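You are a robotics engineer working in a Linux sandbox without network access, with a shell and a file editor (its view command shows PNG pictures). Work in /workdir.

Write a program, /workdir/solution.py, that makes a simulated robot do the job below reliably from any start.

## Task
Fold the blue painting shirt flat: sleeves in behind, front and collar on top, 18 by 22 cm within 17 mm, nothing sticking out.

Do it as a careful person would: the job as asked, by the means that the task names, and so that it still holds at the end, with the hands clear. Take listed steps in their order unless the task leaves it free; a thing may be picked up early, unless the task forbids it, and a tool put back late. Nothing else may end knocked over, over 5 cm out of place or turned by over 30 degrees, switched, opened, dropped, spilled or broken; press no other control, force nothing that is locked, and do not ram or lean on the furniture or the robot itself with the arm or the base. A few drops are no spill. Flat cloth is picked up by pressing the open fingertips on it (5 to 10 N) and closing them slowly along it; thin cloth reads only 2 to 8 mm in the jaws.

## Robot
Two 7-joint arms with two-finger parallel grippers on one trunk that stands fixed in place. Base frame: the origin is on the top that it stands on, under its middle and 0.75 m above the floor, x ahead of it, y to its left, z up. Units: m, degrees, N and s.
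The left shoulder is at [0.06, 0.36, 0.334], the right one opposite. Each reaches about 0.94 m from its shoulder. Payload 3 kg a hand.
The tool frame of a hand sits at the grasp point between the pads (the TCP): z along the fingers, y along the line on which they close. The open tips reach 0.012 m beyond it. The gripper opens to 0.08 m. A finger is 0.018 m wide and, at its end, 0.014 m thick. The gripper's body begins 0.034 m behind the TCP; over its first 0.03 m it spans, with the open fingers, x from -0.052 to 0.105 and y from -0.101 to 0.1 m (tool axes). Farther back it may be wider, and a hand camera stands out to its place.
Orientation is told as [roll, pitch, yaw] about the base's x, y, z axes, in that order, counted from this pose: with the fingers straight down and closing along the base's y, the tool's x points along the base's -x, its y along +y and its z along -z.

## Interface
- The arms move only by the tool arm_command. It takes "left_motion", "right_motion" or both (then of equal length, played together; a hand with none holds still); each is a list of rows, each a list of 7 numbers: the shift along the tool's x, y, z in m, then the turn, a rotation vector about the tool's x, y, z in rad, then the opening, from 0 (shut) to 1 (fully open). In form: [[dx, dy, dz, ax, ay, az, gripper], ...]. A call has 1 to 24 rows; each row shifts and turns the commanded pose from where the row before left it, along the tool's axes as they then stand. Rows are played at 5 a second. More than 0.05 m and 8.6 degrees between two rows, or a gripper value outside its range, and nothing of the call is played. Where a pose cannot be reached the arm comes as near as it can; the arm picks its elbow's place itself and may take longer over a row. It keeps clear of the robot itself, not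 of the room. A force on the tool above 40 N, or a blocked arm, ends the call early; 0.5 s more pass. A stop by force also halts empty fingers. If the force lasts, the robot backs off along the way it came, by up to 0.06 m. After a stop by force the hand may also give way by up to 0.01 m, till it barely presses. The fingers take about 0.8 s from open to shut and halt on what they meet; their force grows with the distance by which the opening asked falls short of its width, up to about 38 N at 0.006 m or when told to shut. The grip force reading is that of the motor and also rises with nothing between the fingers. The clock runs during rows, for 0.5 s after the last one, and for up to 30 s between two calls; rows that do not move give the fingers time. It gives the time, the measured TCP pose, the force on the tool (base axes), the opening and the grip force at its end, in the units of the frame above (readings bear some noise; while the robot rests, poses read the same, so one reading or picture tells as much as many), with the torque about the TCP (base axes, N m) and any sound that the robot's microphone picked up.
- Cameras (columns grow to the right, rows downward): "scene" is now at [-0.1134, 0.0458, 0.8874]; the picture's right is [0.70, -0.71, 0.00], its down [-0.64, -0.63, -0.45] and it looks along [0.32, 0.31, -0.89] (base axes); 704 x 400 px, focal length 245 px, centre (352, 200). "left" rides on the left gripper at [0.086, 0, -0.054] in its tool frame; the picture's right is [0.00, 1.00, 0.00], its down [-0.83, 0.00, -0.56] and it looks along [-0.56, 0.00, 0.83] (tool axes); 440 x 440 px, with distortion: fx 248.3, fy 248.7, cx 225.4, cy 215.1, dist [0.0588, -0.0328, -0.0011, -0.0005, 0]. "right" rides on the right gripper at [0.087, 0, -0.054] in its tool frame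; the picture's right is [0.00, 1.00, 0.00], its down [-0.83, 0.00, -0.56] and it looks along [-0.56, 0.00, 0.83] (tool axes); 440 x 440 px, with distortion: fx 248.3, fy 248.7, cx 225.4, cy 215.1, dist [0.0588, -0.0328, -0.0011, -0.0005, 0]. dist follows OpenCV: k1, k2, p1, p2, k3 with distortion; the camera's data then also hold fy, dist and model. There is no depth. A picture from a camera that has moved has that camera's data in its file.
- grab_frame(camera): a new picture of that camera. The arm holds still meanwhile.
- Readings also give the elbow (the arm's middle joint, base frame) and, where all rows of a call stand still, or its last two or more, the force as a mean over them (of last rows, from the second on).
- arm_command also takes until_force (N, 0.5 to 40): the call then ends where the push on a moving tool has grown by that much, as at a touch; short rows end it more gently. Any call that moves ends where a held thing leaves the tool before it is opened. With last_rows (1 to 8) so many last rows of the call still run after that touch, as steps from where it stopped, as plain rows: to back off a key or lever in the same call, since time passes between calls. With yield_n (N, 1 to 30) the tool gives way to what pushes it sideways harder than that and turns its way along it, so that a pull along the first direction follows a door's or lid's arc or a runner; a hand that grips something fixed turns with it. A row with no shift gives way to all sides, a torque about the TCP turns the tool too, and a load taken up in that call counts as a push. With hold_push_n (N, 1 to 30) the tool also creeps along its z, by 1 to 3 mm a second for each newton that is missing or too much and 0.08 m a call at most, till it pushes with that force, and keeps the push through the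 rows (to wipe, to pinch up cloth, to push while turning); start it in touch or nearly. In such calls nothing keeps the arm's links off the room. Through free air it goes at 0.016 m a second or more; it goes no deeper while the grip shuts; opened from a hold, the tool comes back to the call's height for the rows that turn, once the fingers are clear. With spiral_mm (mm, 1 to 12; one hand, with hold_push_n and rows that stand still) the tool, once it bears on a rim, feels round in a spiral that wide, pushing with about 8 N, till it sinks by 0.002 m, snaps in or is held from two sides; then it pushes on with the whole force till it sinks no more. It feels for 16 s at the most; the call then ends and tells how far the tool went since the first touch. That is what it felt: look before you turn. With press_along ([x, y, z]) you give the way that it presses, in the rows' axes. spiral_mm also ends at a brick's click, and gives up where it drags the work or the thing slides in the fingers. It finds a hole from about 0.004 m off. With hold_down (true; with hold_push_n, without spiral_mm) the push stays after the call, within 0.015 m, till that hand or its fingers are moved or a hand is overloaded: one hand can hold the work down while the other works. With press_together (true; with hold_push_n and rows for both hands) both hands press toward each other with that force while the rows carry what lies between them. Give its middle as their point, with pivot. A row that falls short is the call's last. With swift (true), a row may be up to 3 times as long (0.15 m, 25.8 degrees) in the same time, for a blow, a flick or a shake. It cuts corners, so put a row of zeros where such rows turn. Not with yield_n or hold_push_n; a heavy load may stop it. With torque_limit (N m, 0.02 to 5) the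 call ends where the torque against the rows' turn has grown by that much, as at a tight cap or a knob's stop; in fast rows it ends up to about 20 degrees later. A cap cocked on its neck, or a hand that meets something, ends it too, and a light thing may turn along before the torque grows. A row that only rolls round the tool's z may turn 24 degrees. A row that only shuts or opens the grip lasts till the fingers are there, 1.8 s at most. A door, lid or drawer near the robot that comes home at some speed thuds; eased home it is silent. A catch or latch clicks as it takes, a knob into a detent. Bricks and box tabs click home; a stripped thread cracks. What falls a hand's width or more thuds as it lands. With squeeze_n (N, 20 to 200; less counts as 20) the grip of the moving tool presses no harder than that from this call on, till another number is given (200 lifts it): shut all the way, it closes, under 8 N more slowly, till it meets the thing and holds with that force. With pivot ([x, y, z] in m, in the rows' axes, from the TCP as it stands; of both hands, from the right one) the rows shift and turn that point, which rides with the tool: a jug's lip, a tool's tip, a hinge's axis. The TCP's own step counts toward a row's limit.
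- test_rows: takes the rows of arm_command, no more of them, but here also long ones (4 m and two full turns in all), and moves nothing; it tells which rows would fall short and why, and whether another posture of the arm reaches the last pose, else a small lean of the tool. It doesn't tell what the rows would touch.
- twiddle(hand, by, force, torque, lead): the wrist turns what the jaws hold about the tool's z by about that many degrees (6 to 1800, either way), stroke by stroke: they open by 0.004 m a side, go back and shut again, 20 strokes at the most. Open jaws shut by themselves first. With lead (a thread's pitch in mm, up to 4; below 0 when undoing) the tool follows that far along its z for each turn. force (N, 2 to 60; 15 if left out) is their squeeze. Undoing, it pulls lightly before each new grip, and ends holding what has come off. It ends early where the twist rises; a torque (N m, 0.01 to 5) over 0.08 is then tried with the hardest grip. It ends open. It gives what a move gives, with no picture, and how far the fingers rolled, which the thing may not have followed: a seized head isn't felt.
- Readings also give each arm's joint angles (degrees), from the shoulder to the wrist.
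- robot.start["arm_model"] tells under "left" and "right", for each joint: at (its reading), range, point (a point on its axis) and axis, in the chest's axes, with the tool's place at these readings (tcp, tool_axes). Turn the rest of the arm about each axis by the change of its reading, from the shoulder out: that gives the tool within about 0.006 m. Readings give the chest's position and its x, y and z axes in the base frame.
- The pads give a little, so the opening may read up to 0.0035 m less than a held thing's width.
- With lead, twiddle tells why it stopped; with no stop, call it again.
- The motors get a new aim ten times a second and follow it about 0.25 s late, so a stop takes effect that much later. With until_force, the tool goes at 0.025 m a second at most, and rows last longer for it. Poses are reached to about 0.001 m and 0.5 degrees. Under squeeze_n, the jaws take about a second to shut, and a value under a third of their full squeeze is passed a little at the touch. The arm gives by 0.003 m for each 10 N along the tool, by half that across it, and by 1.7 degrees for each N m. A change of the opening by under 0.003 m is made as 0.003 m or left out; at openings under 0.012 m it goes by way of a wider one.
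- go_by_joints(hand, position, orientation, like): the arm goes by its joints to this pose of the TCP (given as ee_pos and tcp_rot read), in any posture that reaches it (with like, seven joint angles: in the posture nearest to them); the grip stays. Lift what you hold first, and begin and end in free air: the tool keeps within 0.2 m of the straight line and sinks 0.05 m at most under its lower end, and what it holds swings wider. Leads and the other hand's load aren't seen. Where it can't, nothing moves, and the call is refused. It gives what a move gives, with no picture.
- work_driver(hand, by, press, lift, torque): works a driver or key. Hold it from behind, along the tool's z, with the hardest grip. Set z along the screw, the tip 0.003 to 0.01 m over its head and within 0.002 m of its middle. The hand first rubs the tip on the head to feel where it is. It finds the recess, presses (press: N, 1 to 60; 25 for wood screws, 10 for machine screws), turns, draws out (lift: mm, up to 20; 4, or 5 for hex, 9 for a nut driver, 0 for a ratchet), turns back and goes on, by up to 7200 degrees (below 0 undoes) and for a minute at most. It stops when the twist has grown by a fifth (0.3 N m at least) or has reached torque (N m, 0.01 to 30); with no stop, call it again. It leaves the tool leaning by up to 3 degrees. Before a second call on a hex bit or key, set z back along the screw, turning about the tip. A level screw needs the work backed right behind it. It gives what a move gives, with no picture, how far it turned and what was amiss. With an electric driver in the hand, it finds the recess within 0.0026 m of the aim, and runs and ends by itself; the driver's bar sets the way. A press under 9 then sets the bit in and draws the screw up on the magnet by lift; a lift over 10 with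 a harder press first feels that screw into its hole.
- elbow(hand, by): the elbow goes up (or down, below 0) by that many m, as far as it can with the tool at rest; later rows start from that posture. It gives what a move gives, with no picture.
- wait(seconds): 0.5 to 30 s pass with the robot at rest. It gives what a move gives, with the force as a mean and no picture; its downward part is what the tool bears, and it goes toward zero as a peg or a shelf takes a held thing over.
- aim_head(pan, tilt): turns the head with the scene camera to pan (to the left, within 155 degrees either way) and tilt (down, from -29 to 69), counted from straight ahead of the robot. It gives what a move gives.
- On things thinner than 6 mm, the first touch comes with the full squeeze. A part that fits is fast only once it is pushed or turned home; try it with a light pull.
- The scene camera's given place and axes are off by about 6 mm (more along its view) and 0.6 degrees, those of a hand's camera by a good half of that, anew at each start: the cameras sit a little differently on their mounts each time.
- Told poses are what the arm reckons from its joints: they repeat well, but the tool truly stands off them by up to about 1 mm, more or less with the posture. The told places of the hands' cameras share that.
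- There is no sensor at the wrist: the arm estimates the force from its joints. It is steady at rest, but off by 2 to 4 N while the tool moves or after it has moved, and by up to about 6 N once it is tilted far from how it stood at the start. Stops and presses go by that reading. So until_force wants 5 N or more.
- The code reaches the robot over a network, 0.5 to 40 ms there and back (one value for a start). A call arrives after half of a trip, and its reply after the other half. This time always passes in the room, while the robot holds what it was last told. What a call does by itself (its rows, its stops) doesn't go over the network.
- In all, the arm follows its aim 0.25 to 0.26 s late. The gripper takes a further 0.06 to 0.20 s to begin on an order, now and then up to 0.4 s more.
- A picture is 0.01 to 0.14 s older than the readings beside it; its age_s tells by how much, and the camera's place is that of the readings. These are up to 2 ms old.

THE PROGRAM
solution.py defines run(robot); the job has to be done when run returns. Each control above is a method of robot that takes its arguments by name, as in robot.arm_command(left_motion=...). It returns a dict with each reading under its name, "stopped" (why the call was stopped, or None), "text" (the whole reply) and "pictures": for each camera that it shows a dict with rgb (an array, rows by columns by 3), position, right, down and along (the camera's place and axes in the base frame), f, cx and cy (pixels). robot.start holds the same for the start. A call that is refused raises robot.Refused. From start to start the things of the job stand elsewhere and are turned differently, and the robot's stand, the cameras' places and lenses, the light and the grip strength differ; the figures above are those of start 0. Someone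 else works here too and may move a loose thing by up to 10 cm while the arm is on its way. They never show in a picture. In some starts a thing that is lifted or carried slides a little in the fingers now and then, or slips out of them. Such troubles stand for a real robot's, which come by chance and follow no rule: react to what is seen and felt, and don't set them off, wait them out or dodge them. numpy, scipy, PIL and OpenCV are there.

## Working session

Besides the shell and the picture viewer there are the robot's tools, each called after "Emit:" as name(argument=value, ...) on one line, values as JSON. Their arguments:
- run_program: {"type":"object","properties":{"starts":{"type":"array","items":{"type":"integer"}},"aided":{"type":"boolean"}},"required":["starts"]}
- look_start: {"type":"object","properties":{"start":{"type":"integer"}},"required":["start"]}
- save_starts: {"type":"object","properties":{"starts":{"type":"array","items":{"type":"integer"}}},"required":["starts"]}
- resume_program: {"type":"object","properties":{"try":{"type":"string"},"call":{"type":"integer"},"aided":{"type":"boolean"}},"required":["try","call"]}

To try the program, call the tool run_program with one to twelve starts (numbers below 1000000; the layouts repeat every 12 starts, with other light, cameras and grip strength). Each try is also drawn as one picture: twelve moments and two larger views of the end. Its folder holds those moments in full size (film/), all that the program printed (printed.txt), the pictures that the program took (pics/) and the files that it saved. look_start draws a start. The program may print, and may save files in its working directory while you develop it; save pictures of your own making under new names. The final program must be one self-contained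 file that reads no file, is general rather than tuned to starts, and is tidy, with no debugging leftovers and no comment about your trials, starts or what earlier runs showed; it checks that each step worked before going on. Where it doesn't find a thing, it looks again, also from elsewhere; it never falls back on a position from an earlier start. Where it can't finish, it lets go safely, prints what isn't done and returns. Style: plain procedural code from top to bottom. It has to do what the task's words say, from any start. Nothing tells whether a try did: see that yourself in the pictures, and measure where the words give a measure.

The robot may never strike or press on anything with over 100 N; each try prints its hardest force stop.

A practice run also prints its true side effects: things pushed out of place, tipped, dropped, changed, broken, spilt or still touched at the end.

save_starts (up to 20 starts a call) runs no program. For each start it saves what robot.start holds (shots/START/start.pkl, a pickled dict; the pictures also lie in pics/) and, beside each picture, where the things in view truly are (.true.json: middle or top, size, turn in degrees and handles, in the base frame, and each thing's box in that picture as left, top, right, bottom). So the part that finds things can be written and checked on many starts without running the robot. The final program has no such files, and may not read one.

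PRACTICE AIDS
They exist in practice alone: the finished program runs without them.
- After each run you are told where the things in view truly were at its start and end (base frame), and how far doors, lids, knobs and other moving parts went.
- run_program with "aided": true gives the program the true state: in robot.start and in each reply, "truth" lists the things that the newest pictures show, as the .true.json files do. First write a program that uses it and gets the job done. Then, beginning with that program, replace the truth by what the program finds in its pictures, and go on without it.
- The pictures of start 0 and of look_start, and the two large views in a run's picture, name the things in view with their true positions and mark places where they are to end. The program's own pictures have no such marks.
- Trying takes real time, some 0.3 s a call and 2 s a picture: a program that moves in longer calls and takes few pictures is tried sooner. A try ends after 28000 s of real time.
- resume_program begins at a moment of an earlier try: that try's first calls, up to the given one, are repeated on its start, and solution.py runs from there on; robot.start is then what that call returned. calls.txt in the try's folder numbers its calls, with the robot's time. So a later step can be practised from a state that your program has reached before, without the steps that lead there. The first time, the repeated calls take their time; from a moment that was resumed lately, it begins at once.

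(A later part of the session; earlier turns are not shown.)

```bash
            put_down()
            shirt = survey()
            stage = stage_reached(aim, shirt)
            if stage == FOLDED:
                return True
            misses = misses + 1 if stage == aim - 1 else 0
            if misses >= 3:
                stage, misses = HEAP, 0
            if step + FOLDED - stage >= MOST_STEPS:
                break
            aim = stage + 1
            advance(stage, shirt)
        except (RuntimeError, state["robot"].Refused) as trouble:
            print("Trying again:", trouble)
    return False


def run(robot):
    state.update(robot=robot, reading=robot.start, opening={hand: FULL_OPENING for hand in HANDS})
    try:
        find_table()
        if fold_shirt():
            print("The shirt is folded.")
            return
        print("Not done: the shirt is not folded as asked.")
        put_down()
    except (RuntimeError, robot.Refused) as trouble:
        print("Not done: the shirt is not folded as asked;", trouble)
        command({hand: [[0, 0, 0, 0, 0, 0, 0.4]] * 4 for hand in HANDS})
EOF
cat > dev/dbg.py <<'EOF'


import time, traceback
T0 = time.time()
_print = print
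_log = open('log.txt', 'w')
EVENTS = []
def print(*a):
    _print(*a, file=_log, flush=True)
    if str(a[0]).startswith(('Not done', 'Trying', 'The shirt', 'FAIL', 'FINAL')): _print(*[str(x)[:110] for x in a])
def arm(h):
    x = state['reading']
    return '| %s %s F%s w%.1f g%.0f J%s e%.2f' % (h[0], ' '.join('%.3f' % v for v in pose_now(h)[:3]) + ' %.0f' % pose_now(h)[3], np.round(x[h + '_wrist_force']).astype(int), 1000 * x[h + '_grip_width'], x[h + '_grip_force'], np.round(x[h + '_joint angles'][:4]).astype(int), to_table(x[h + '_elbow'])[0])
_command = command
def command(rows, **options):
    r = _command(rows, **options)
    x = state['reading']
    far = [l[40:200] for l in x['text'].split('\n') if 'out of reach' in l]
    print('%5.1f/%3.0f n=%d %s' % (x['clock'], time.time() - T0, len(next(iter(rows.values()))), ','.join(options)), *[arm(h) for h in rows], '' if 'as was asked' in (r or '') else (r or '')[:200], *(['SHORT'] + far if far else []))
    return r
def picture(camera):
    r = state['robot'].grab_frame(camera=camera)
    for t in r.get('truth', []):
        if 'shirt' in t['name'] and 'axes' in state:
            c = np.array(t['corners'])[:, :2]
            print('      truth', camera, [np.round(to_table(p), 3).tolist() for p in t['own_corners'] + [t['neck']]], np.round([np.linalg.norm(c[0] - c[1]), np.linalg.norm(c[1] - c[2])], 3), t['lies_open'], t['top_z'])
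            state['truth'] = t
    return r['pictures'][camera]
_set_table = set_table
def set_table(corner, heading):
    print('TABLE', list(map(float, corner)), heading)
    _set_table(corner, heading)
_swing = swing
def swing(hand, pose):
    try:
        _swing(hand, pose)
    except Exception as e:
        print('SWING FAILED', hand, np.round(pose, 3).tolist(), repr(e), *[arm(h) for h in HANDS])
        raise
    print('%5.1f/%3.0f swing' % (state['reading']['clock'], time.time() - T0), arm(hand), state['reading']['stopped'] or '')
_stage_reached = stage_reached
def stage_reached(aim, shirt):
    l = lengthwise(shirt)
    r = _stage_reached(aim, shirt)
    print('STAGE', aim, '->', r, 'area %.4f' % area_of(shirt['inside']), l and {k: np.round(v, 3).tolist() for k, v in l.items() if k in ('origin', 'heading', 'width', 'length')})
    EVENTS.append(r)
    return r
_box_of = box_of
def box_of(shirt):
    r = _box_of(shirt)
    print('BOX', np.round(r[1], 4), np.round(r[2], 4), 'pale %.4f' % area_of(shirt['pale']))
    state['box'] = r
    return r
_hold_up = hold_up
def hold_up():
    h = _hold_up()
    print('HANG span %.3f depth %.3f area %.3f mid %.3f' % (h['span'], h['depth'], area_of(h['inside']), h['inside'][:, 0].mean() - h['span'] / 2), hangs_by_sleeves(h), shows_front(h))
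    EVENTS.append(('S' if hangs_by_sleeves(h) else 'd' if h['span'] > 0.41 else 'o') + ('f' if shows_front(h) else ''))
    return h
_pinch = pinch
def pinch(poses):
    r = _pinch(poses)
    if not r: EVENTS.append('miss'); print('MISS')
    return r
_advance = advance
def advance(stage, shirt):
    try:
        _advance(stage, shirt)
    except Exception as e:
        print('ERROR', repr(e), [f.name for f in traceback.extract_tb(e.__traceback__)][1:])
        raise
_run = run
def run(robot):
    try:
        _run(robot)
    except Exception as e:
        print(traceback.format_exc())
        print('FAIL', repr(e))
    print('FINAL', ' '.join(map(str, EVENTS)), np.round(state.get('box', [0, 0])[1], 3), state.get('truth', {}).get('top_z'))
EOF
cat > dev/mk.sh <<'EOF'
#!/bin/sh
cd /workdir; cat dev/main.py dev/dbg.py > solution.py; for f in "$@"; do cat dev/$f.py >> solution.py; done; python -c "import solution"; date
EOF
echo '
MOST_STEPS = 9' > dev/short.py
dev/mk.sh short
cat > dev/offline.py <<'EOF'
import sys,glob; sys.path.insert(0,'/workdir/dev')
import main as S, numpy as np
from tv import table_of, load
for d in sorted(glob.glob(f'/workdir/runs/{sys.argv[1]}*')):
    S.set_table(*table_of(d)); out=[]
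    for f in sorted(glob.glob(d+'/pics/*_left.png')):
        p=load(f)
        if p['position'][2]>0.46 and p['along'][2]<-0.99:
            sh=S.cloth_on_table(p)
            r=[k for k in (1,2,3) if S.lies_as(k,sh)]
            if S.area_of(sh['inside'])<0.04 and out:
                sh=S.cloth_on_table(p,0.012); m,size,proud=S.box_of(sh); r=[np.round(size,3).tolist(),np.round(proud,3).tolist(),round(S.area_of(sh['inside'])/size.prod(),2),S.area_within(sh['pale'],m-(0.1,0.07),m+(0.1,0.07))]
            out.append(r)
    print(d[-12:],out)
EOF
python dev/offline.py 023; python dev/offline.py 019
```

```text
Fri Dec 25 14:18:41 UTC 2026
s/023_start0 [[], [], [1], [2], [3], [[0.185, 0.211], [0.002, 0.003], np.float64(0.79), 0.006157]]
s/023_start1 [[], [], [1], [2]]
/023_start10 [[], []]
/023_start11 [[], []]
s/023_start2 [[], [], [1], [2], [3], [[0.179, 0.212], [0.001, 0.004], np.float64(0.8), 0.005624]]
s/023_start3 [[], [], [1], [2], []]
s/023_start4 [[], []]
s/023_start5 [[], [], [1], [2], [3]]
s/023_start6 [[], [], [1], [2], [3]]
s/023_start7 [[], [], [1], [2], [3], [[0.181, 0.21], [0.002, 0.003], np.float64(0.77), 0.006741]]
s/023_start8 [[], [], [1], [2]]
s/023_start9 [[], [], [1], [2], [3]]
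s/019_start0 [[], [], [1], [], [3]]
s/019_start1 [[], [], [1], [2], [3]]
s/019_start2 [[], [], [1], [2], [3]]
s/019_start3 [[], [], [1], [2], []]
s/019_start4 [[], [], [1], [2], [3]]
s/019_start5 [[], [], [1], [2], [3]]
s/019_start6 [[], [], [1], [2], [3]]
s/019_start7 [[], [], [1], [], [3]]
```

```bash
cd /workdir && cat dev/main.py
```

```text
"""Spread a crumpled shirt out on the table, face down, and fold it to 18 by 22 cm.

The shirt is held up by its sleeves, regrasped at the hem and laid out flat. Then its sides
are folded in and its shoulders are taken over to the hem, which brings front and collar on top.

Places are given in the table's frame, from its far corner: u runs away from the wall,
v away from the free edge, z up. Headings are degrees from u toward v.
A hand's pose is [u, v, z, heading, lean, roll, opening]: the heading is where its camera
stands out, lean tips the wrist away from the camera, roll tips it toward heading + 90.
"""
import cv2
import numpy as np
from scipy.spatial.transform import Rotation

FOLDED_SIZE, TOLERANCE = np.array([0.18, 0.22]), 0.017
SHIRT_WIDTH, SHIRT_LENGTH, SHIRT_SPAN = 0.32, 0.44, 0.52
STRIP_WIDTH = 0.175

HEAP, FLAT, ONE_SIDE_IN, BOTH_SIDES_IN, FOLDED = range(5)
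MOST_STEPS = 30

HANDS = ("left", "right")
SHOULDER = {"left": (0.06, 0.36), "right": (0.06, -0.36)}
SHOULDER_HEIGHT, UPPER_ARM, FOREARM, WRIST_OFFSET, HAND_LENGTH = 0.334, 0.3266, 0.3928, 0.088, 0.207
YAW_RANGE = {"left": (-205, 85), "right": (-85, 205)}
PARK = {"left": (0.37, 0.36, 0.42, -30), "right": (0.30, -0.32, 0.45, 45)}
FULL_OPENING = 0.08
TIP_OPENING, TIP_INSET = 0.024, 0.009
EDGE_OPENING, EDGE_INSET = 0.032, 0.005

CAMERA_IN_TOOL = np.array([0.086, 0.0, -0.054])
CAMERA_LEAN = 34.0
FINGER_ROW = 283
PIXEL = 0.001

state = {}


# ---------------------------------------------------------------- frames

def require(condition, complaint):
    if not condition:
        raise RuntimeError(complaint)


def unit(heading):
    return np.array([np.cos(np.radians(heading)), np.sin(np.radians(heading))])


def heading_of(vector):
    return float(np.degrees(np.arctan2(vector[1], vector[0])))


def normalised(vector):
    return vector / max(np.linalg.norm(vector), 1e-9)


def set_table(corner, heading):
    state["corner"] = np.append(corner, 0.0)
    state["heading"] = heading
    state["axes"] = Rotation.from_euler("z", heading, degrees=True).as_matrix()


def to_base(point):
    return state["corner"] + np.asarray(point) @ state["axes"].T


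def to_table(point):
    point = np.asarray(point, float)
    size = len(point)
    return (point - state["corner"][:size]) @ state["axes"][:size, :size]


def yaw_of(heading):
    return heading + state["heading"] - 180.0


def heading_for(yaw):
    return yaw - state["heading"] + 180.0


def tool_axes(pose):
    angles = [pose[5], pose[4], yaw_of(pose[3])]
    return Rotation.from_euler("xyz", angles, degrees=True).as_matrix() @ np.diag([-1.0, 1.0, -1.0])


def pose_at(place, z, heading, opening=0.0, lean=0.0, roll=0.0):
    return np.array([place[0], place[1], z, heading, lean, roll, opening], float)


def pose_now(hand):
    roll, lean, yaw = state["reading"][hand + "_tcp_rot"]
    lowest = np.mean(YAW_RANGE[hand]) - 180.0
    yaw = (yaw - lowest) % 360.0 + lowest
    place = to_table(state["reading"][hand + "_ee_pos"])
    return pose_at(place, place[2], heading_for(yaw), state["opening"][hand], lean, roll)


def changed(pose, place=None, z=None, opening=None):
    pose = pose.copy()
    for index, value in ((slice(0, 2), place), (2, z), (6, opening)):
        if value is not None:
            pose[index] = value
    return pose


def park_pose(hand):
    x, y, z, yaw = PARK[hand]
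    return pose_at(to_table([x, y]), z, heading_for(yaw), FULL_OPENING)


def pair(middle, z, span, across, leans=(0.0, 0.0)):
    """Poses of both hands about a middle, the left one toward the heading across, cameras outward."""
    return {hand: pose_at(middle + span / 2 * unit(heading), z, heading, lean=lean)
            for hand, heading, lean in zip(HANDS, (across, across + 180.0), leans)}


def through(*pairs):
    return {hand: [poses[hand] for poses in pairs] for hand in HANDS}


def span_now():
    return np.linalg.norm(pose_now("left")[:3] - pose_now("right")[:3])


# ---------------------------------------------------------------- moving

def command(rows, **options):
    """Plays rows, given for each hand, and returns why they were stopped, or None."""
    motions = {hand + "_motion": np.array(rows[hand], float).tolist() for hand in rows}
    state["reading"] = state["robot"].arm_command(**motions, **options)
    for hand in rows:
        state["opening"][hand] = rows[hand][-1][6] * FULL_OPENING
    return state["reading"]["stopped"]


def row_between(start, end):
    axes = tool_axes(start)
    shift = axes.T @ (to_base(end[:3]) - to_base(start[:3]))
    turn = Rotation.from_matrix(axes.T @ tool_axes(end)).as_rotvec()
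    return [*shift, *turn, min(max(end[6] / FULL_OPENING, 0.0), 1.0)]


def rows_through(ways, step, rest=0):
    """Rows that lead each hand through its list of poses, all hands in time with each other."""
    poses = {hand: [pose_now(hand)] for hand in ways}
    for aims in zip(*ways.values()):
        changes = {hand: aim - poses[hand][-1] for hand, aim in zip(ways, aims)}
        count = max(max(np.linalg.norm(change[:3]) / step, (np.linalg.norm(change[3:5]) + abs(change[5])) / 7.5)
                    for change in changes.values())
        count = max(1, int(np.ceil(count)))
        for hand, aim in zip(ways, aims):
            poses[hand] += [changed(aim - changes[hand] * left / count, opening=aim[6])
                            for left in reversed(range(count))]
    for way in poses.values():
        way += way[-1:] * rest
    return {hand: [row_between(a, b) for a, b in zip(way, way[1:])] for hand, way in poses.items()}


def shortfall(poses):
    return max(np.linalg.norm(pose_now(hand)[:3] - pose[:3]) for hand, pose in poses.items())


def is_at(hand, pose):
    return shortfall({hand: pose}) < 0.005 and np.abs(pose - pose_now(hand))[3:6].max() < 2


def move(ways, step=0.047, rest=0):
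    """Moves the hands through their poses and makes sure that they arrive."""
    rows = rows_through(ways, step, rest)
    for first in range(0, len(next(iter(rows.values()))), 24):
        stopped = command({hand: rows[hand][first:first + 24] for hand in rows})
        require(not stopped, "a move was stopped: %s" % stopped)
    require(shortfall({hand: way[-1] for hand, way in ways.items()}) < 0.025, "a hand fell short of its aim")


def wrist_from_shoulder(hand, pose):
    return to_base(pose[:3]) - HAND_LENGTH * tool_axes(pose)[:, 2] - (*SHOULDER[hand], SHOULDER_HEIGHT)


def angle_between(first, second, opposite):
    """A triangle's angle, from the sides beside it and the one opposite."""
    return np.degrees(np.arccos(np.clip((first ** 2 + second ** 2 - opposite ** 2) / (2 * first * second), -1, 1)))


def plain_posture(hand, pose):
    """Joint angles for about this pose: elbow up, a little to the side that spares the first joint's end stop."""
    wrist = wrist_from_shoulder(hand, pose)
    side, twist = (1, 5.0) if hand == "right" else (-1, 14.0)
    azimuth = heading_of(wrist)
    reach = np.array([np.linalg.norm(wrist[:2]) - WRIST_OFFSET, wrist[2]])
    shoulder = 75.4 - heading_of(reach) - angle_between(UPPER_ARM, np.linalg.norm(reach), FOREARM)
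    elbow = min(206.7 - angle_between(UPPER_ARM, FOREARM, np.linalg.norm(reach)), 173.0)
    return [side * azimuth - twist, shoulder, twist, elbow, 0.0, 180.0 - shoulder - elbow,
            side * (azimuth - yaw_of(pose[3]))]


def swing(hand, pose):
    """Takes a hand to a pose in free air by its joints, which leaves the arm in its plain posture."""
    state["reading"] = state["robot"].go_by_joints(
        hand=hand, position=to_base(pose[:3]).tolist(),
        orientation=[pose[5], pose[4], (yaw_of(pose[3]) + 180) % 360 - 180], like=plain_posture(hand, pose))
    require(shortfall({hand: pose}) < 0.025, "a hand fell short of its aim")


def in_free_air(hand, pose):
    """The nearest pose that is clear of the cloth, the wall and the trunk."""
    if pose[2] > 0.2:
        return changed(pose, place=(max(pose[0], 0.22), pose[1]))
    place = np.clip(pose[:2], (0.22, -0.1), (0.44, 0.25 if hand == "right" else 0.35))
    return pose_at(place, max(pose[2], 0.15), pose[3], pose[6])


def approach(hand, pose):
    """Takes an empty hand through free air to near a pose, if need be from above and its own side."""
    now, aim = pose_now(hand), in_free_air(hand, pose)
    if not is_at(hand, in_free_air(hand, now)):
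        move({hand: [changed(now, z=max(now[2], 0.08)), in_free_air(hand, now)]})
    if is_at(hand, aim):
        return
    try:
        swing(hand, aim)
    except state["robot"].Refused:
        aside = 0.06 * normalised(to_table(SHOULDER[hand]) - aim[:2])
        swing(hand, changed(aim, place=aim[:2] + aside, z=aim[2] + 0.14))
        move({hand: [aim]})


def go_to(hand, pose):
    if not is_at(hand, pose):
        approach(hand, pose)
    if not is_at(hand, pose):
        move({hand: [pose]})


# ---------------------------------------------------------------- holding cloth

def holds(hand):
    width, force = (state["reading"][hand + name] for name in ("_grip_width", "_grip_force"))
    return state["opening"][hand] == 0.0 and 0.0007 < width < 0.016 and force > 1.8


def carry(ways, step=0.035, rest=0):
    """Moves hands that hold the shirt and makes sure that they still do."""
    move(ways, step, rest)
    require(all(holds(hand) for hand in ways), "the shirt slipped out of the fingers")


def let_go(*hands, shift=(0.0, 0.0)):
    """Opens the hands, shifting them by so much meanwhile, and draws them straight up."""
    opened = {hand: changed(pose_now(hand), place=pose_now(hand)[:2] + shift, opening=0.03) for hand in hands}
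    move({hand: [pose, pose, changed(pose, z=pose[2] + 0.03), changed(pose, z=pose[2] + 0.07)]
          for hand, pose in opened.items()})


def pinch(poses):
    """Presses the open fingertips on the cloth at these poses and shuts them along it; tells whether all hold."""
    move({hand: [changed(pose, z=0.06), changed(pose, z=pose[2] + 0.014)] for hand, pose in poses.items()})
    command(rows_through({hand: [changed(pose, z=0.011)] for hand, pose in poses.items()}, 0.005), until_force=6)
    command({hand: [[0, 0, 0, 0, 0, 0, opening / FULL_OPENING]
                    for opening in (pose[6], *np.linspace(pose[6], 0.0125, 5), 0.0, 0.0)]
             for hand, pose in poses.items()}, hold_push_n=7)
    if all(holds(hand) for hand in poses):
        return True
    let_go(*poses)
    return False


def put_down():
    """Opens the hands; what hangs from them is first laid down well inside the table's edges."""
    shut = [hand for hand in HANDS if state["opening"][hand] == 0.0]
    bearers = [hand for hand in shut if holds(hand) and pose_now(hand)[2] > 0.13][:1]
    others = [hand for hand in shut if hand not in bearers]
    if others:
        let_go(*others)
    for bearer in bearers:
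        other = HANDS[1 - HANDS.index(bearer)]
        approach(other, park_pose(other))
        now = pose_now(bearer)
        move({bearer: [pose_at((0.24, 0.17), now[2], now[3]), pose_at((0.42, 0.19), 0.07, now[3])]})
        let_go(bearer)


def hand_fits(hand, pose):
    """Whether the hand keeps clear of the wall, the mast and the arms' feet, within its reach."""
    rim = [(x, y, z) for x in (-0.04, 0.035) for y in (-0.101, 0.0, 0.101) for z in (-0.035, -0.1)]
    rim += [(0.105, y, z) for y in (-0.025, 0.025) for z in (-0.035, -0.08)]
    rim += [(*(0.065 * unit(angle)), -0.2) for angle in range(0, 360, 45)]
    rim = (to_base(pose[:3]) + np.array(rim) @ tool_axes(pose).T)[:, :2]
    return (YAW_RANGE[hand][0] <= yaw_of(pose[3]) <= YAW_RANGE[hand][1]
            and min(to_table(point)[0] for point in rim) > 0.015
            and np.linalg.norm(rim, axis=1).min() > 0.07
            and all(np.linalg.norm(rim - foot, axis=1).min() > 0.11 for foot in SHOULDER.values())
            and np.linalg.norm(wrist_from_shoulder(hand, pose)[:2]) > 0.32)


def tip_pose(hand, place, heading):
    """The pose for a pinch at this place that fits, with its heading nearest to the one wished, or None."""
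    for turn in sorted(range(-180, 180, 15), key=abs):
        for lean in (0, 15, 30):
            for lap in (0, -360, 360):
                pose = pose_at(place, 0.02, heading + turn + lap, TIP_OPENING, lean)
                if hand_fits(hand, pose):
                    return pose
    return None


# ---------------------------------------------------------------- seeing

def picture(camera):
    return state["robot"].grab_frame(camera=camera)["pictures"][camera]


def sample(shot, points):
    """The picture's colours at these base points, and where it shows them."""
    rays = points - shot["position"]
    depth = rays @ shot["along"]
    x, y = (rays @ shot[axis] / np.maximum(depth, 1e-3) for axis in ("right", "down"))
    rows, columns = shot["rgb"].shape[:2]
    if "dist" in shot:
        k1, k2, p1, p2, k3 = shot["dist"]
        r2 = np.minimum(x * x + y * y, 2.0)
        bulge = 1 + r2 * (k1 + r2 * (k2 + r2 * k3))
        x, y = (x * bulge + 2 * p1 * x * y + p2 * (r2 + 2 * x * x),
                y * bulge + 2 * p2 * x * y + p1 * (r2 + 2 * y * y))
        rows = FINGER_ROW
    column = (shot["cx"] + shot["f"] * x).astype(np.float32)
    row = (shot["cy"] + shot.get("fy", shot["f"]) * y).astype(np.float32)
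    seen = (depth > 0.02) & (column > 0) & (column < columns - 1) & (row > 0) & (row < rows - 1)
    rgb = cv2.GaussianBlur(np.asarray(shot["rgb"], np.float32), (0, 0), 0.7)
    return cv2.remap(rgb, column, row, cv2.INTER_LINEAR), seen


def grid(low, high):
    first, second = (np.arange(a, b, PIXEL) for a, b in zip(low, high))
    return np.stack(np.meshgrid(first, second, indexing="ij"), axis=-1)


def blueness(rgb):
    return (rgb[..., 2] - rgb[..., 0]) / (rgb[..., 2] + rgb[..., 0] + 12.0)


def largest_patch(mask):
    count, labels, stats, _ = cv2.connectedComponentsWithStats(mask.astype(np.uint8))
    return labels == 1 + np.argmax(stats[1:, cv2.CC_STAT_AREA]) if count > 1 else mask


def area_of(places):
    return len(places) * PIXEL ** 2


def area_within(places, low, high):
    return area_of(places[((places > low) & (places < high)).all(axis=1)])


def cloth_in(shot, places, points):
    """The shirt in a picture, on a grid of places that lie at these base points, or None.

    It is given by the places inside it, those on its outline and the pale ones in its hull, which show its print.
    """
    rgb, seen = sample(shot, points)
    blue = blueness(rgb)
    sure = cv2.morphologyEx(((blue > 0.2) & seen).astype(np.uint8), cv2.MORPH_OPEN, np.ones((4, 4), np.uint8))
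    near = cv2.dilate(sure, np.ones((11, 11), np.uint8)) > 0
    mask = largest_patch(near & seen & (blue > 0.06))
    if area_of(places[mask]) < 0.0003:
        return None
    contour = max(cv2.findContours(mask.astype(np.uint8), cv2.RETR_EXTERNAL, cv2.CHAIN_APPROX_NONE)[0], key=len)
    filled, hull = (cv2.drawContours(np.zeros(mask.shape, np.uint8), [line], 0, 1, cv2.FILLED) > 0
                    for line in (contour, cv2.convexHull(contour)))
< truncated lines 372-518 >
        require(shirt, "the shirt's far end is not to be seen")
        on_table = shirt["outline"][shirt["outline"][:, 1] > 0.012]
        require(len(on_table), "the shirt's far end hangs over the table's edge")
        if take_tip(hand, shirt, tip_toward(on_table, unit(heading))):
            return
    raise RuntimeError("the shirt's far end could not be picked up")


def hold_up():
    """Holds the shirt up before the head's camera, taut between the hands, and tells how it hangs."""
    middle, across = to_table([0.35, -0.01]), heading_for(-90.0)
    raised = {hand: changed(pose_now(hand), z=max(pose_now(hand)[2], 0.11)) for hand in HANDS}
    carry(through(raised, pair(middle, 0.52, np.clip(span_now(), 0.24, 0.42), across)), step=0.04)
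    command(rows_through(through(pair(middle, 0.52, SHIRT_SPAN, across)), 0.012), until_force=5)
    carry(through(pair(middle, 0.52, span_now() - 0.012, across)), rest=2)
    return cloth_between_hands()


def hangs_by_sleeves(hanging):
    """Whether the body hangs down at its full width, midway between the hands."""
    middle, depth = hanging["span"] / 2, hanging["depth"]
    body = area_within(hanging["inside"], (middle - 0.12, depth - 0.15), (middle + 0.12, depth - 0.07))
    return hanging["span"] > 0.41 and 0.29 < depth < 0.42 and body > 0.93 * 0.24 * 0.08


def shows_front(hanging):
    middle = hanging["span"] / 2
    return area_within(hanging["pale"], (middle - 0.06, 0.04), (middle + 0.06, 0.22)) > 0.0008


def lay_out_lower_edge(hanging):
    """Lays the lowest part of the held shirt flat by the free edge, and the rest behind it."""
    span, depth = hanging["span"], np.clip(hanging["depth"], 0.22, 0.47)
    u, leans = 0.105 + max(span, 0.44) / 2, (20, 20)
    carry(through(pair((u, 0.05), depth + 0.05, span, 0, leans)), rest=2)
    carry(through(pair((u, 0.06), depth, span, 0, leans), pair((u, 0.10), depth - 0.02, span, 0, leans),
                  pair((u - 0.01, 0.20), depth - 0.13, max(span - 0.04, 0.23), 0, leans),
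                  pair((u - 0.02, 0.21), 0.07, max(span - 0.1, 0.23), 0, (10, 10))))


def change_hem_for_sleeve(hanging):
    """Held by a sleeve and the hem's opposite corner, the shirt sags toward the hem, where its other sleeve lies."""
    if hanging["inside"][:, 0].mean() < hanging["span"] / 2:
        let_go("right")
        take_far_end("right", view_pose((0.22, 0.08), 0.32), -135)
    else:
        let_go("left")
        take_far_end("left", view_pose((0.42, 0.06), 0.42), -45)


def lay_out_hem(shirt):
    """Regrasps the shirt till it hangs by its sleeves with the front to the robot, and lays its hem out."""
    wanted = None
    for _ in range(4):
        take_first_tip(shirt, wanted)
        trail_from_left_hand()
        take_far_end("right", view_pose((0.22, 0.14), 0.30), 170)
        hanging = hold_up()
        lay_out_lower_edge(hanging)
        if hanging["span"] > 0.41 and not hangs_by_sleeves(hanging):
            change_hem_for_sleeve(hanging)
            hanging = hold_up()
            lay_out_lower_edge(hanging)
        wanted = pose_now("right")[:2]
        let_go(*HANDS)
        if hangs_by_sleeves(hanging) and shows_front(hanging):
            return
        shirt = survey()
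    raise RuntimeError("the sleeves were not found")


def take_hem():
    """Pinches both corners of the edge that lies nearest to the table's free edge."""
    for _ in range(3):
        outline = survey()["outline"]
        left, right = tip_toward(outline, unit(-60)), tip_toward(outline, unit(-120))
        width, across = np.linalg.norm(left - right), heading_of(left - right)
        require(abs(width - SHIRT_WIDTH) < 0.05 and abs(across) < 20, "the hem does not lie open")
        middle = (left + right) / 2 + EDGE_INSET * unit(across + 90)
        poses = {hand: changed(pose, opening=EDGE_OPENING)
                 for hand, pose in pair(middle, 0.014, width - 0.028, across, (12, 0)).items()}
        for hand in HANDS:
            approach(hand, poses[hand])
        if pinch(poses):
            return middle, across
    raise RuntimeError("the hem could not be picked up")


def lay_flat(middle, across):
    """Lifts the shirt by its hem and draws it down flat on its front, with the hem toward the wall."""
    span, start = SHIRT_WIDTH - 0.032, np.array([0.36, 0.21])
    turns = [pair(middle + share * (start - middle), 0.47, span, across + share * (-90 - across), (0, 22 * share))
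             for share in (0.33, 0.67, 1.0)]
    carry(through(pair(middle, 0.05, span_now(), across, (12, 0)),
                  pair(middle + (0, 0.06), 0.40, span, across), *turns), step=0.04)
    for hand in HANDS:
        swing(hand, turns[-1][hand])
    way = [(0.36, 0.47, 22), (0.5, 0.46, 22), (0.5, 0.425, 22), (0.48, 0.39, 22), (0.3, 0.21, 32), (0.115, 0.032, 15)]
    carry(through(*(pair((u, start[1]), z, span, -90, (0, lean)) for u, z, lean in way)), step=0.048)
    let_go(*HANDS)


# ---------------------------------------------------------------- folding

def lengthwise(shirt):
    """The shirt in its own frame, or None: s runs from the hem to the collar, t from its far side to its near one."""
    outline = shirt["outline"]
    lowest = np.percentile(outline[:, 0], 5)
    band = outline[(outline[:, 0] > lowest + 0.04) & (outline[:, 0] < lowest + 0.22)]
    if len(band) < 300:
        return None
    (far, along), (near, along_near) = (fit_line(band[sign * (band[:, 1] - band[:, 1].mean()) >= 0])
                                        for sign in (-1, 1))
    heading, near_heading = (heading_of(line * np.sign(line[0])) for line in (along, along_near))
    if abs(heading) > 8 or abs(near_heading - heading) > 5:
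        return None
    axes = np.array([unit(heading), unit(heading + 90)])
    width, local = (near - far) @ axes[1], (outline - far) @ axes.T
    hem = local[(local[:, 0] < 0) & (np.abs(local[:, 1] - width / 2) < 0.4 * width), 0]
    if len(hem) == 0:
        return None
    origin = far + np.median(hem) * axes[0]
    lying = {name: (shirt[name] - origin) @ axes.T for name in ("outline", "inside", "pale")}
    return dict(lying, origin=origin, axes=axes, heading=heading, width=width, length=lying["outline"][:, 0].max())


def place_on(lying, s, t):
    return lying["origin"] + np.array([s, t]) @ lying["axes"]


def edge_at(lying, axis, value, sign):
    """How far the shirt reaches, one way or the other, where its s (axis 0) or t (axis 1) has this value."""
    inside = lying["inside"]
    reach = inside[np.abs(inside[:, axis] - value) < 0.004, 1 - axis]
    require(len(reach), "the shirt does not lie as it should")
    return sign * (sign * reach).max()


def side_spots(lying, sign, middle, limit):
    """Where to pinch a side, as s and t: the right hand by the hem, the left one high on the sleeve."""
    upper = lying["inside"][lying["inside"][:, 0] > 0.33]
    t = middle + sign * min((sign * (upper[:, 1] - middle)).max() - 0.012, limit)
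    return {"left": np.array([edge_at(lying, 1, t - sign * 0.012, 1) - 0.022, t]),
            "right": np.array([0.018, edge_at(lying, 0, 0.025, sign) - sign * EDGE_INSET])}


def arc_over(starts, ends):
    """Carries both hands over from their starts to their ends, and lets go there."""
    ways = {}
    for hand in HANDS:
        stretch = ends[hand] - starts[hand]
        ways[hand] = [changed(pose_now(hand), place=starts[hand] + (1 - np.cos(angle)) / 2 * stretch,
                              z=0.02 + 0.009 * angle / np.pi + 0.4 * np.linalg.norm(stretch) * np.sin(angle))
                      for angle in np.linspace(0, np.pi, 9)[1:]]
    carry(ways, step=0.03)
    let_go(*HANDS)


def fold_far_side(lying):
    """Draws the shirt by its far side to where the rest can be reached, and folds that side over."""
    middle = lying["width"] / 2
    spots = side_spots(lying, -1, middle, min(0.2, place_on(lying, 0.35, middle)[1] - 0.024))
    poses = {hand: pose_at(place_on(lying, *spots[hand]), 0.016, lying["heading"], EDGE_OPENING) for hand in HANDS}
    for hand in HANDS:
        approach(hand, poses[hand])
    require(pinch(poses), "the far side could not be picked up")
    crease, origin = middle - STRIP_WIDTH / 2, np.array([0.088, 0.115 - middle])
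    held = {hand: spots[hand] + (0, EDGE_OPENING / 2) for hand in HANDS}
    starts = {hand: origin + held[hand] for hand in HANDS}
    carry({hand: [changed(pose_now(hand), z=0.024), pose_at(starts[hand], 0.024, 0)] for hand in HANDS}, step=0.015)
    arc_over(starts, {hand: origin + (held[hand][0], 2 * crease - held[hand][1]) for hand in HANDS})


def fold_near_side(lying):
    """Folds the near side over; the slack makes up for the cloth that each pinch gathers."""
    spots = side_spots(lying, 1, STRIP_WIDTH / 2, 0.205)
    poses = {hand: pose_at(place_on(lying, *spots[hand]), 0.016, lying["heading"] + turn, EDGE_OPENING)
             for hand, turn in zip(HANDS, (-160, 0))}
    go_to("right", changed(poses["right"], z=0.1))
    approach("left", poses["left"])
    require(pinch(poses), "the near side could not be picked up")
    held = {hand: spots[hand] - (0, EDGE_OPENING / 2) for hand in HANDS}
    arc_over({hand: place_on(lying, *held[hand]) for hand in HANDS},
             {hand: place_on(lying, held[hand][0], 2 * STRIP_WIDTH + slack - held[hand][1])
              for hand, slack in zip(HANDS, (0.03, 0.006))})


def fold_in_half(lying):
    """Takes the shoulders over to the hem, on a way that keeps the lifted part hanging straight down."""
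    poses, ways = {}, {}
    for hand, sign, aside in (("left", -1, (-0.18, -0.08)), ("right", 1, (-0.04, 0.08))):
        t = edge_at(lying, 0, 0.40, sign) - sign * 0.018
        s = edge_at(lying, 1, t, 1) - 0.009
        heading = lying["heading"] + sign * 90
        # The roll brings the outer fingertip down to the table while the inner one stands on the layers.
        poses[hand] = pose_at(place_on(lying, s, t), 0.018, heading, 0.034, roll=-sign * 4)
        approach(hand, changed(poses[hand], place=poses[hand][:2] + aside))
        held = s - 0.017
        stretch = 2 * held - lying["length"] - 0.014
        ways[hand] = [pose_at(place_on(lying, held - share * stretch, t), z + rise * stretch, heading, roll=sign * roll)
                      for share, rise, z, roll in ((0.02, 0.06, 0.02, 0), (0.42, 0.45, 0.02, 20),
                                                   (0.58, 0.45, 0.02, 20), (1.0, 0.0, 0.033, 0))]
        ways[hand][-1][0] = max(ways[hand][-1][0], 0.118)
    require(pinch(poses), "the shoulders could not be picked up")
    carry(ways, step=0.025)
    let_go(*HANDS, shift=(-0.01, 0.0))
    move({hand: [changed(pose_now(hand), place=pose_now(hand)[:2] + (0.11, aside), z=0.15)]
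          for hand, aside in zip(HANDS, (-0.06, 0.05))})


# ---------------------------------------------------------------- checking

def box_of(shirt):
    """The least rectangle round the shirt: its middle, its width and length, and how far bits stick out each way."""
    middle, _, angle = cv2.minAreaRect((shirt["outline"] / PIXEL).astype(np.float32))
    local = shirt["inside"] @ np.array([unit(angle), unit(angle + 90)]).T
    local = local[:, np.argsort(np.ptp(local, axis=0))]
    proud = []
    for axis in (0, 1):
        bands = np.floor(local[:, 1 - axis] / 0.005)
        reaches = np.array([[(sign * local[bands == band, axis]).max() for band in np.unique(bands)]
                            for sign in (-1, 1)])
        proud.append((reaches.max(axis=1) - np.percentile(reaches, 70, axis=1)).max())
    return np.array(middle) * PIXEL, np.ptp(local, axis=0), proud


def is_folded():
    """Looks closely at the bundle: it has its size, nothing sticks out and the print lies on top."""
    go_to("left", view_pose((0.23, 0.1), 0.42))
    shirt = cloth_on_table(picture("left"), 0.012)
    if not shirt:
        return False
    middle, size, proud = box_of(shirt)
    return (np.abs(size - FOLDED_SIZE).max() < TOLERANCE - 0.003 and max(proud) < 0.012
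            and area_of(shirt["inside"]) > 0.7 * size.prod()
            and area_within(shirt["pale"], middle - (0.1, 0.07), middle + (0.1, 0.07)) > 0.003)


def lies_as(stage, shirt):
    """Whether the shirt lies as it should at a stage, within the reach of the next one."""
    if stage == FOLDED:
        return area_of(shirt["inside"]) < 0.05 and is_folded()
    lying = lengthwise(shirt)
    widths = {FLAT: (0.3, 0.34), ONE_SIDE_IN: (0.232, 0.272), BOTH_SIDES_IN: (0.16, 0.195)}[stage]
    if not (lying and widths[0] < lying["width"] < widths[1] and abs(lying["length"] - SHIRT_LENGTH) < 0.025
            and 0.055 < lying["origin"][0] < 0.125 and 0.01 < lying["origin"][1] < 0.09):
        return False
    low, high = (0.03, 0.02), (0.35, lying["width"] - 0.02)
    if area_within(lying["pale"], low, high) > 0.0005:
        return False
    if stage == FLAT:
        return area_of(lying["inside"]) > 0.128
    if stage == ONE_SIDE_IN:
        return lying["outline"][:, 1].min() > -0.01
    _, size, proud = box_of(shirt)
    return abs(size[0] - FOLDED_SIZE[0]) < TOLERANCE - 0.003 and proud[0] < 0.012


def stage_reached(aim, shirt):
    """The stage aimed at if the shirt lies so, else the one before it if it still lies so, else a heap."""
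    for stage in (aim, aim - 1):
        if stage > HEAP and lies_as(stage, shirt):
            return stage
    return HEAP


# ---------------------------------------------------------------- the job

def advance(stage, shirt):
    if stage == HEAP:
        lay_out_hem(shirt)
        lay_flat(*take_hem())
    elif stage == FLAT:
        fold_far_side(lengthwise(shirt))
    elif stage == ONE_SIDE_IN:
        fold_near_side(lengthwise(shirt))
    else:
        fold_in_half(lengthwise(shirt))


def fold_shirt():
    """Looks at the shirt and takes it a stage further till it is folded; a spoilt fold is begun anew."""
    aim, misses = HEAP, 0
    for step in range(MOST_STEPS):
        try:
            put_down()
            shirt = survey()
            stage = stage_reached(aim, shirt)
            if stage == FOLDED:
                return True
            misses = misses + 1 if stage == aim - 1 else 0
            if misses >= 3:
                stage, misses = HEAP, 0
            if step + FOLDED - stage >= MOST_STEPS:
                break
            aim = stage + 1
            advance(stage, shirt)
        except (RuntimeError, state["robot"].Refused) as trouble:
            print("Trying again:", trouble)
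    return False


def run(robot):
    state.update(robot=robot, reading=robot.start, opening={hand: FULL_OPENING for hand in HANDS})
    try:
        find_table()
        if fold_shirt():
            print("The shirt is folded.")
            return
        print("Not done: the shirt is not folded as asked.")
        put_down()
    except (RuntimeError, robot.Refused) as trouble:
        print("Not done: the shirt is not folded as asked;", trouble)
        command({hand: [[0, 0, 0, 0, 0, 0, 0.4]] * 4 for hand in HANDS})
```

```bash
cd /workdir && cat dev/dbg.py dev/short.py dev/mk.sh; ls runs | tail -30
```

```text
import time, traceback
T0 = time.time()
_print = print
_log = open('log.txt', 'w')
EVENTS = []
def print(*a):
    _print(*a, file=_log, flush=True)
    if str(a[0]).startswith(('Not done', 'Trying', 'The shirt', 'FAIL', 'FINAL')): _print(*[str(x)[:110] for x in a])
def arm(h):
    x = state['reading']
    return '| %s %s F%s w%.1f g%.0f J%s e%.2f' % (h[0], ' '.join('%.3f' % v for v in pose_now(h)[:3]) + ' %.0f' % pose_now(h)[3], np.round(x[h + '_wrist_force']).astype(int), 1000 * x[h + '_grip_width'], x[h + '_grip_force'], np.round(x[h + '_joint angles'][:4]).astype(int), to_table(x[h + '_elbow'])[0])
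_command = command
def command(rows, **options):
    r = _command(rows, **options)
    x = state['reading']
    far = [l[40:200] for l in x['text'].split('\n') if 'out of reach' in l]
    print('%5.1f/%3.0f n=%d %s' % (x['clock'], time.time() - T0, len(next(iter(rows.values()))), ','.join(options)), *[arm(h) for h in rows], '' if 'as was asked' in (r or '') else (r or '')[:200], *(['SHORT'] + far if far else []))
    return r
def picture(camera):
    r = state['robot'].grab_frame(camera=camera)
    for t in r.get('truth', []):
        if 'shirt' in t['name'] and 'axes' in state:
            c = np.array(t['corners'])[:, :2]
            print('      truth', camera, [np.round(to_table(p), 3).tolist() for p in t['own_corners'] + [t['neck']]], np.round([np.linalg.norm(c[0] - c[1]), np.linalg.norm(c[1] - c[2])], 3), t['lies_open'], t['top_z'])
            state['truth'] = t
    return r['pictures'][camera]
_set_table = set_table
def set_table(corner, heading):
    print('TABLE', list(map(float, corner)), heading)
    _set_table(corner, heading)
_swing = swing
def swing(hand, pose):
    try:
        _swing(hand, pose)
    except Exception as e:
        print('SWING FAILED', hand, np.round(pose, 3).tolist(), repr(e), *[arm(h) for h in HANDS])
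        raise
    print('%5.1f/%3.0f swing' % (state['reading']['clock'], time.time() - T0), arm(hand), state['reading']['stopped'] or '')
_stage_reached = stage_reached
def stage_reached(aim, shirt):
    l = lengthwise(shirt)
    r = _stage_reached(aim, shirt)
    print('STAGE', aim, '->', r, 'area %.4f' % area_of(shirt['inside']), l and {k: np.round(v, 3).tolist() for k, v in l.items() if k in ('origin', 'heading', 'width', 'length')})
    EVENTS.append(r)
    return r
_box_of = box_of
def box_of(shirt):
    r = _box_of(shirt)
    print('BOX', np.round(r[1], 4), np.round(r[2], 4), 'pale %.4f' % area_of(shirt['pale']))
    state['box'] = r
    return r
_hold_up = hold_up
def hold_up():
    h = _hold_up()
    print('HANG span %.3f depth %.3f area %.3f mid %.3f' % (h['span'], h['depth'], area_of(h['inside']), h['inside'][:, 0].mean() - h['span'] / 2), hangs_by_sleeves(h), shows_front(h))
    EVENTS.append(('S' if hangs_by_sleeves(h) else 'd' if h['span'] > 0.41 else 'o') + ('f' if shows_front(h) else ''))
    return h
_pinch = pinch
def pinch(poses):
    r = _pinch(poses)
    if not r: EVENTS.append('miss'); print('MISS')
    return r
_advance = advance
def advance(stage, shirt):
    try:
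        _advance(stage, shirt)
    except Exception as e:
        print('ERROR', repr(e), [f.name for f in traceback.extract_tb(e.__traceback__)][1:])
        raise
_run = run
def run(robot):
    try:
        _run(robot)
    except Exception as e:
        print(traceback.format_exc())
        print('FAIL', repr(e))
    print('FINAL', ' '.join(map(str, EVENTS)), np.round(state.get('box', [0, 0])[1], 3), state.get('truth', {}).get('top_z'))

MOST_STEPS = 9
#!/bin/sh
cd /workdir; cat dev/main.py dev/dbg.py > solution.py; for f in "$@"; do cat dev/$f.py >> solution.py; done; python -c "import solution"; date
019_start6
019_start7
020_start0
020_start7
021_start0
021_start1
021_start10
021_start11
021_start2
021_start3
021_start4
021_start5
021_start6
021_start7
021_start8
021_start9
022_start0
022_start7
023_start0
023_start1
023_start10
023_start11
023_start2
023_start3
023_start4
023_start5
023_start6
023_start7
023_start8
023_start9
```

```bash
cd /workdir && sed -n 368,522p dev/main.py
```

```text
    contour = max(cv2.findContours(mask.astype(np.uint8), cv2.RETR_EXTERNAL, cv2.CHAIN_APPROX_NONE)[0], key=len)
    filled, hull = (cv2.drawContours(np.zeros(mask.shape, np.uint8), [line], 0, 1, cv2.FILLED) > 0
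                    for line in (contour, cv2.convexHull(contour)))
    rim = contour[:, 0, 1], contour[:, 0, 0]
    cut = cv2.dilate((~seen).astype(np.uint8), np.ones((5, 5), np.uint8))[rim] > 0
    if cut.sum() > len(cut) - 20:
        return None
    return {"inside": places[filled], "outline": places[rim][~cut], "pale": places[hull & (blue < 0.03)],
            "whole": cut.sum() < 15}


def cloth_on_table(shot, z=0.003):
    places = grid((-0.01, -0.15), (0.78, 0.62))
    return cloth_in(shot, places, to_base(np.dstack([places, np.full(places.shape[:2], z)])))


def cloth_between_hands():
    """The hanging shirt, by distance from the right hand and depth under the hands."""
    start, end = (to_base(pose_now(hand)[:3]) for hand in ("right", "left"))
    places = grid((-0.15, -0.04), (span_now() + 0.15, start[2]))
    points = start + places[..., :1] * normalised(end - start) - places[..., 1:] * np.array([0.0, 0.0, 1.0])
    shirt = cloth_in(picture("scene"), places, points)
    require(shirt, "the shirt is not to be seen between the hands")
    return dict(shirt, span=span_now(), depth=shirt["outline"][:, 1].max())


def view_pose(place, height):
    """The pose in which a hand's camera looks straight down from over this place."""
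    pose = pose_at(place, height, 90.0, FULL_OPENING, CAMERA_LEAN)
    pose[:3] -= state["axes"].T @ tool_axes(pose) @ CAMERA_IN_TOOL
    return pose


def fit_line(points):
    """A point on the line that most of these points follow, and its direction."""
    line = cv2.fitLine(points.astype(np.float32) / PIXEL, cv2.DIST_HUBER, 1.0, 0.01, 0.001).ravel().astype(float)
    return line[2:] * PIXEL, line[:2]


def table_in(shot):
    """The table's far corner and the heading of u in the base frame, or None."""
    places = grid((0.2, -0.45), (0.9, 0.4))
    rgb, seen = sample(shot, np.dstack([places, np.zeros(places.shape[:2])]))
    blue = blueness(rgb)
    wood = (blue < -0.17) & seen
    wood = largest_patch(cv2.morphologyEx(wood.astype(np.uint8), cv2.MORPH_OPEN, np.ones((5, 5), np.uint8)))
    columns = np.flatnonzero(wood.any(axis=0))
    if len(columns) < 300:
        return None
    rows = wood.shape[0] - 1 - np.argmax(wood[::-1, columns], axis=0)
    ahead = np.minimum(rows + 6, wood.shape[0] - 1)
    rim = places[rows, columns][seen[ahead, columns] & (blue[ahead, columns] < 0.1)]
    offsets = rim[:, 1] - rim[np.argmax(rim[:, 0]), 1] if len(rim) else np.zeros(0)
    sides = [rim[(offsets * sign > 0.01) & (offsets * sign < 0.27)] for sign in (1, -1)]
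    if min(len(side) for side in sides) < 80:
        return None
    (on_edge, along_edge), (on_wall, along_wall) = (fit_line(side) for side in sides)
    if abs(along_edge @ along_wall) > 0.08:
        return None
    reach = np.linalg.solve(np.column_stack([along_edge, -along_wall]), on_wall - on_edge)[0]
    return on_edge + reach * along_edge, heading_of(along_edge * np.sign(along_edge[1]))


def find_table():
    """Finds the table's corner with the head's camera, then more exactly with a hand's."""
    set_table(np.zeros(2), 180.0)
    move({hand: [park_pose(hand)] for hand in HANDS})
    for pan, tilt in ((0, 58), (-12, 50), (12, 66)):
        state["reading"] = state["robot"].aim_head(pan=pan, tilt=tilt)
        table = table_in(picture("scene"))
        if table:
            break
    require(table, "the table's corner is not to be seen")
    set_table(*table)
    go_to("left", view_pose((0.27, 0.06), 0.45))
    finer = table_in(picture("left"))
    if finer and np.linalg.norm(finer[0] - table[0]) < 0.035:
        set_table(*finer)


def survey():
    """Looks at the whole shirt from above, with both hands empty."""
    approach("right", park_pose("right"))
    for place, height in (((0.34, 0.07), 0.48), ((0.34, -0.02), 0.58), ((0.42, 0.12), 0.58)):
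        go_to("left", view_pose(place, height))
        shirt = cloth_on_table(picture("left"))
        if shirt and shirt["whole"]:
            break
    shirt = shirt or cloth_on_table(picture("scene"))
    require(shirt, "the shirt is not to be seen")
    return shirt


# ---------------------------------------------------------------- spreading the shirt out

def tip_toward(outline, direction):
    reach = outline @ direction
    return outline[reach > reach.max() - 0.001].mean(axis=0)


def take_tip(hand, shirt, tip):
    """Pinches a tip of the shirt after a close look at it; tells whether the hand holds it."""
    inside = shirt["inside"]
    outward = normalised(tip - inside[np.linalg.norm(inside - tip, axis=1) < 0.035].mean(axis=0))
    pose = tip_pose(hand, tip - TIP_INSET * outward, heading_of(outward))
    require(pose is not None, "a tip of the shirt is out of reach")
    go_to(hand, changed(pose, z=0.10))
    close = cloth_on_table(picture(hand))
    near = close["outline"][np.linalg.norm(close["outline"] - tip, axis=1) < 0.035] if close else []
    if len(near) == 0 or np.linalg.norm(tip_toward(near, outward) - tip) > 0.025:
        return False
    return pinch({hand: changed(pose, place=tip_toward(near, outward) - TIP_INSET * outward)})


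def tips_for_left_hand(shirt, wanted):
    """The corners of the shirt's hull within reach: first those that stand out most, or lie by a wanted place."""
    hull = cv2.convexHull((shirt["outline"] / PIXEL).astype(np.float32))
    tips = [tip for tip in cv2.approxPolyDP(hull, 6, True)[:, 0].astype(float) * PIXEL
            if tip[1] > 0.015 and np.linalg.norm(tip - pose_now("right")[:2]) > 0.15
            and tip_pose("left", tip, 0.0) is not None]
    if wanted is None:
        return sorted(tips, key=lambda tip: -np.linalg.norm(tip - shirt["inside"].mean(axis=0)))
    return sorted(tips, key=lambda tip: np.linalg.norm(tip - wanted))


def take_first_tip(shirt, wanted):
    for attempt in range(5):
        tips = tips_for_left_hand(shirt, wanted)
        require(tips, "no tip of the shirt is within reach")
        if take_tip("left", shirt, tips[max(attempt - 1, 0) % len(tips)]):
            return
        shirt = survey()
    raise RuntimeError("the shirt could not be picked up")


def trail_from_left_hand():
    """Lets the shirt hang from the left hand and lays it out in a line, far end first."""
    move({"right": [park_pose("right")]})
    now = pose_now("left")
    over = np.clip(now[:2], (0.2, 0.15), (0.42, 0.19))
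    carry({"left": [changed(now, z=0.08), changed(now, place=over, z=0.45)]}, step=0.045)
    swing("left", pose_at((0.15, 0.19), 0.56, -20))
    carry({"left": [pose_at((0.16, 0.19), 0.53, -20), pose_at((0.54, 0.02), 0.11, -20, lean=15)]})


def take_far_end(hand, view, heading):
    """Takes the end of the shirt that lies farthest toward a heading, while the other hand keeps its hold."""
    for _ in range(3):
        go_to(hand, view)
        shirt = cloth_on_table(picture(hand))
        require(shirt, "the shirt's far end is not to be seen")
        on_table = shirt["outline"][shirt["outline"][:, 1] > 0.012]
        require(len(on_table), "the shirt's far end hangs over the table's edge")
        if take_tip(hand, shirt, tip_toward(on_table, unit(heading))):
            return
```

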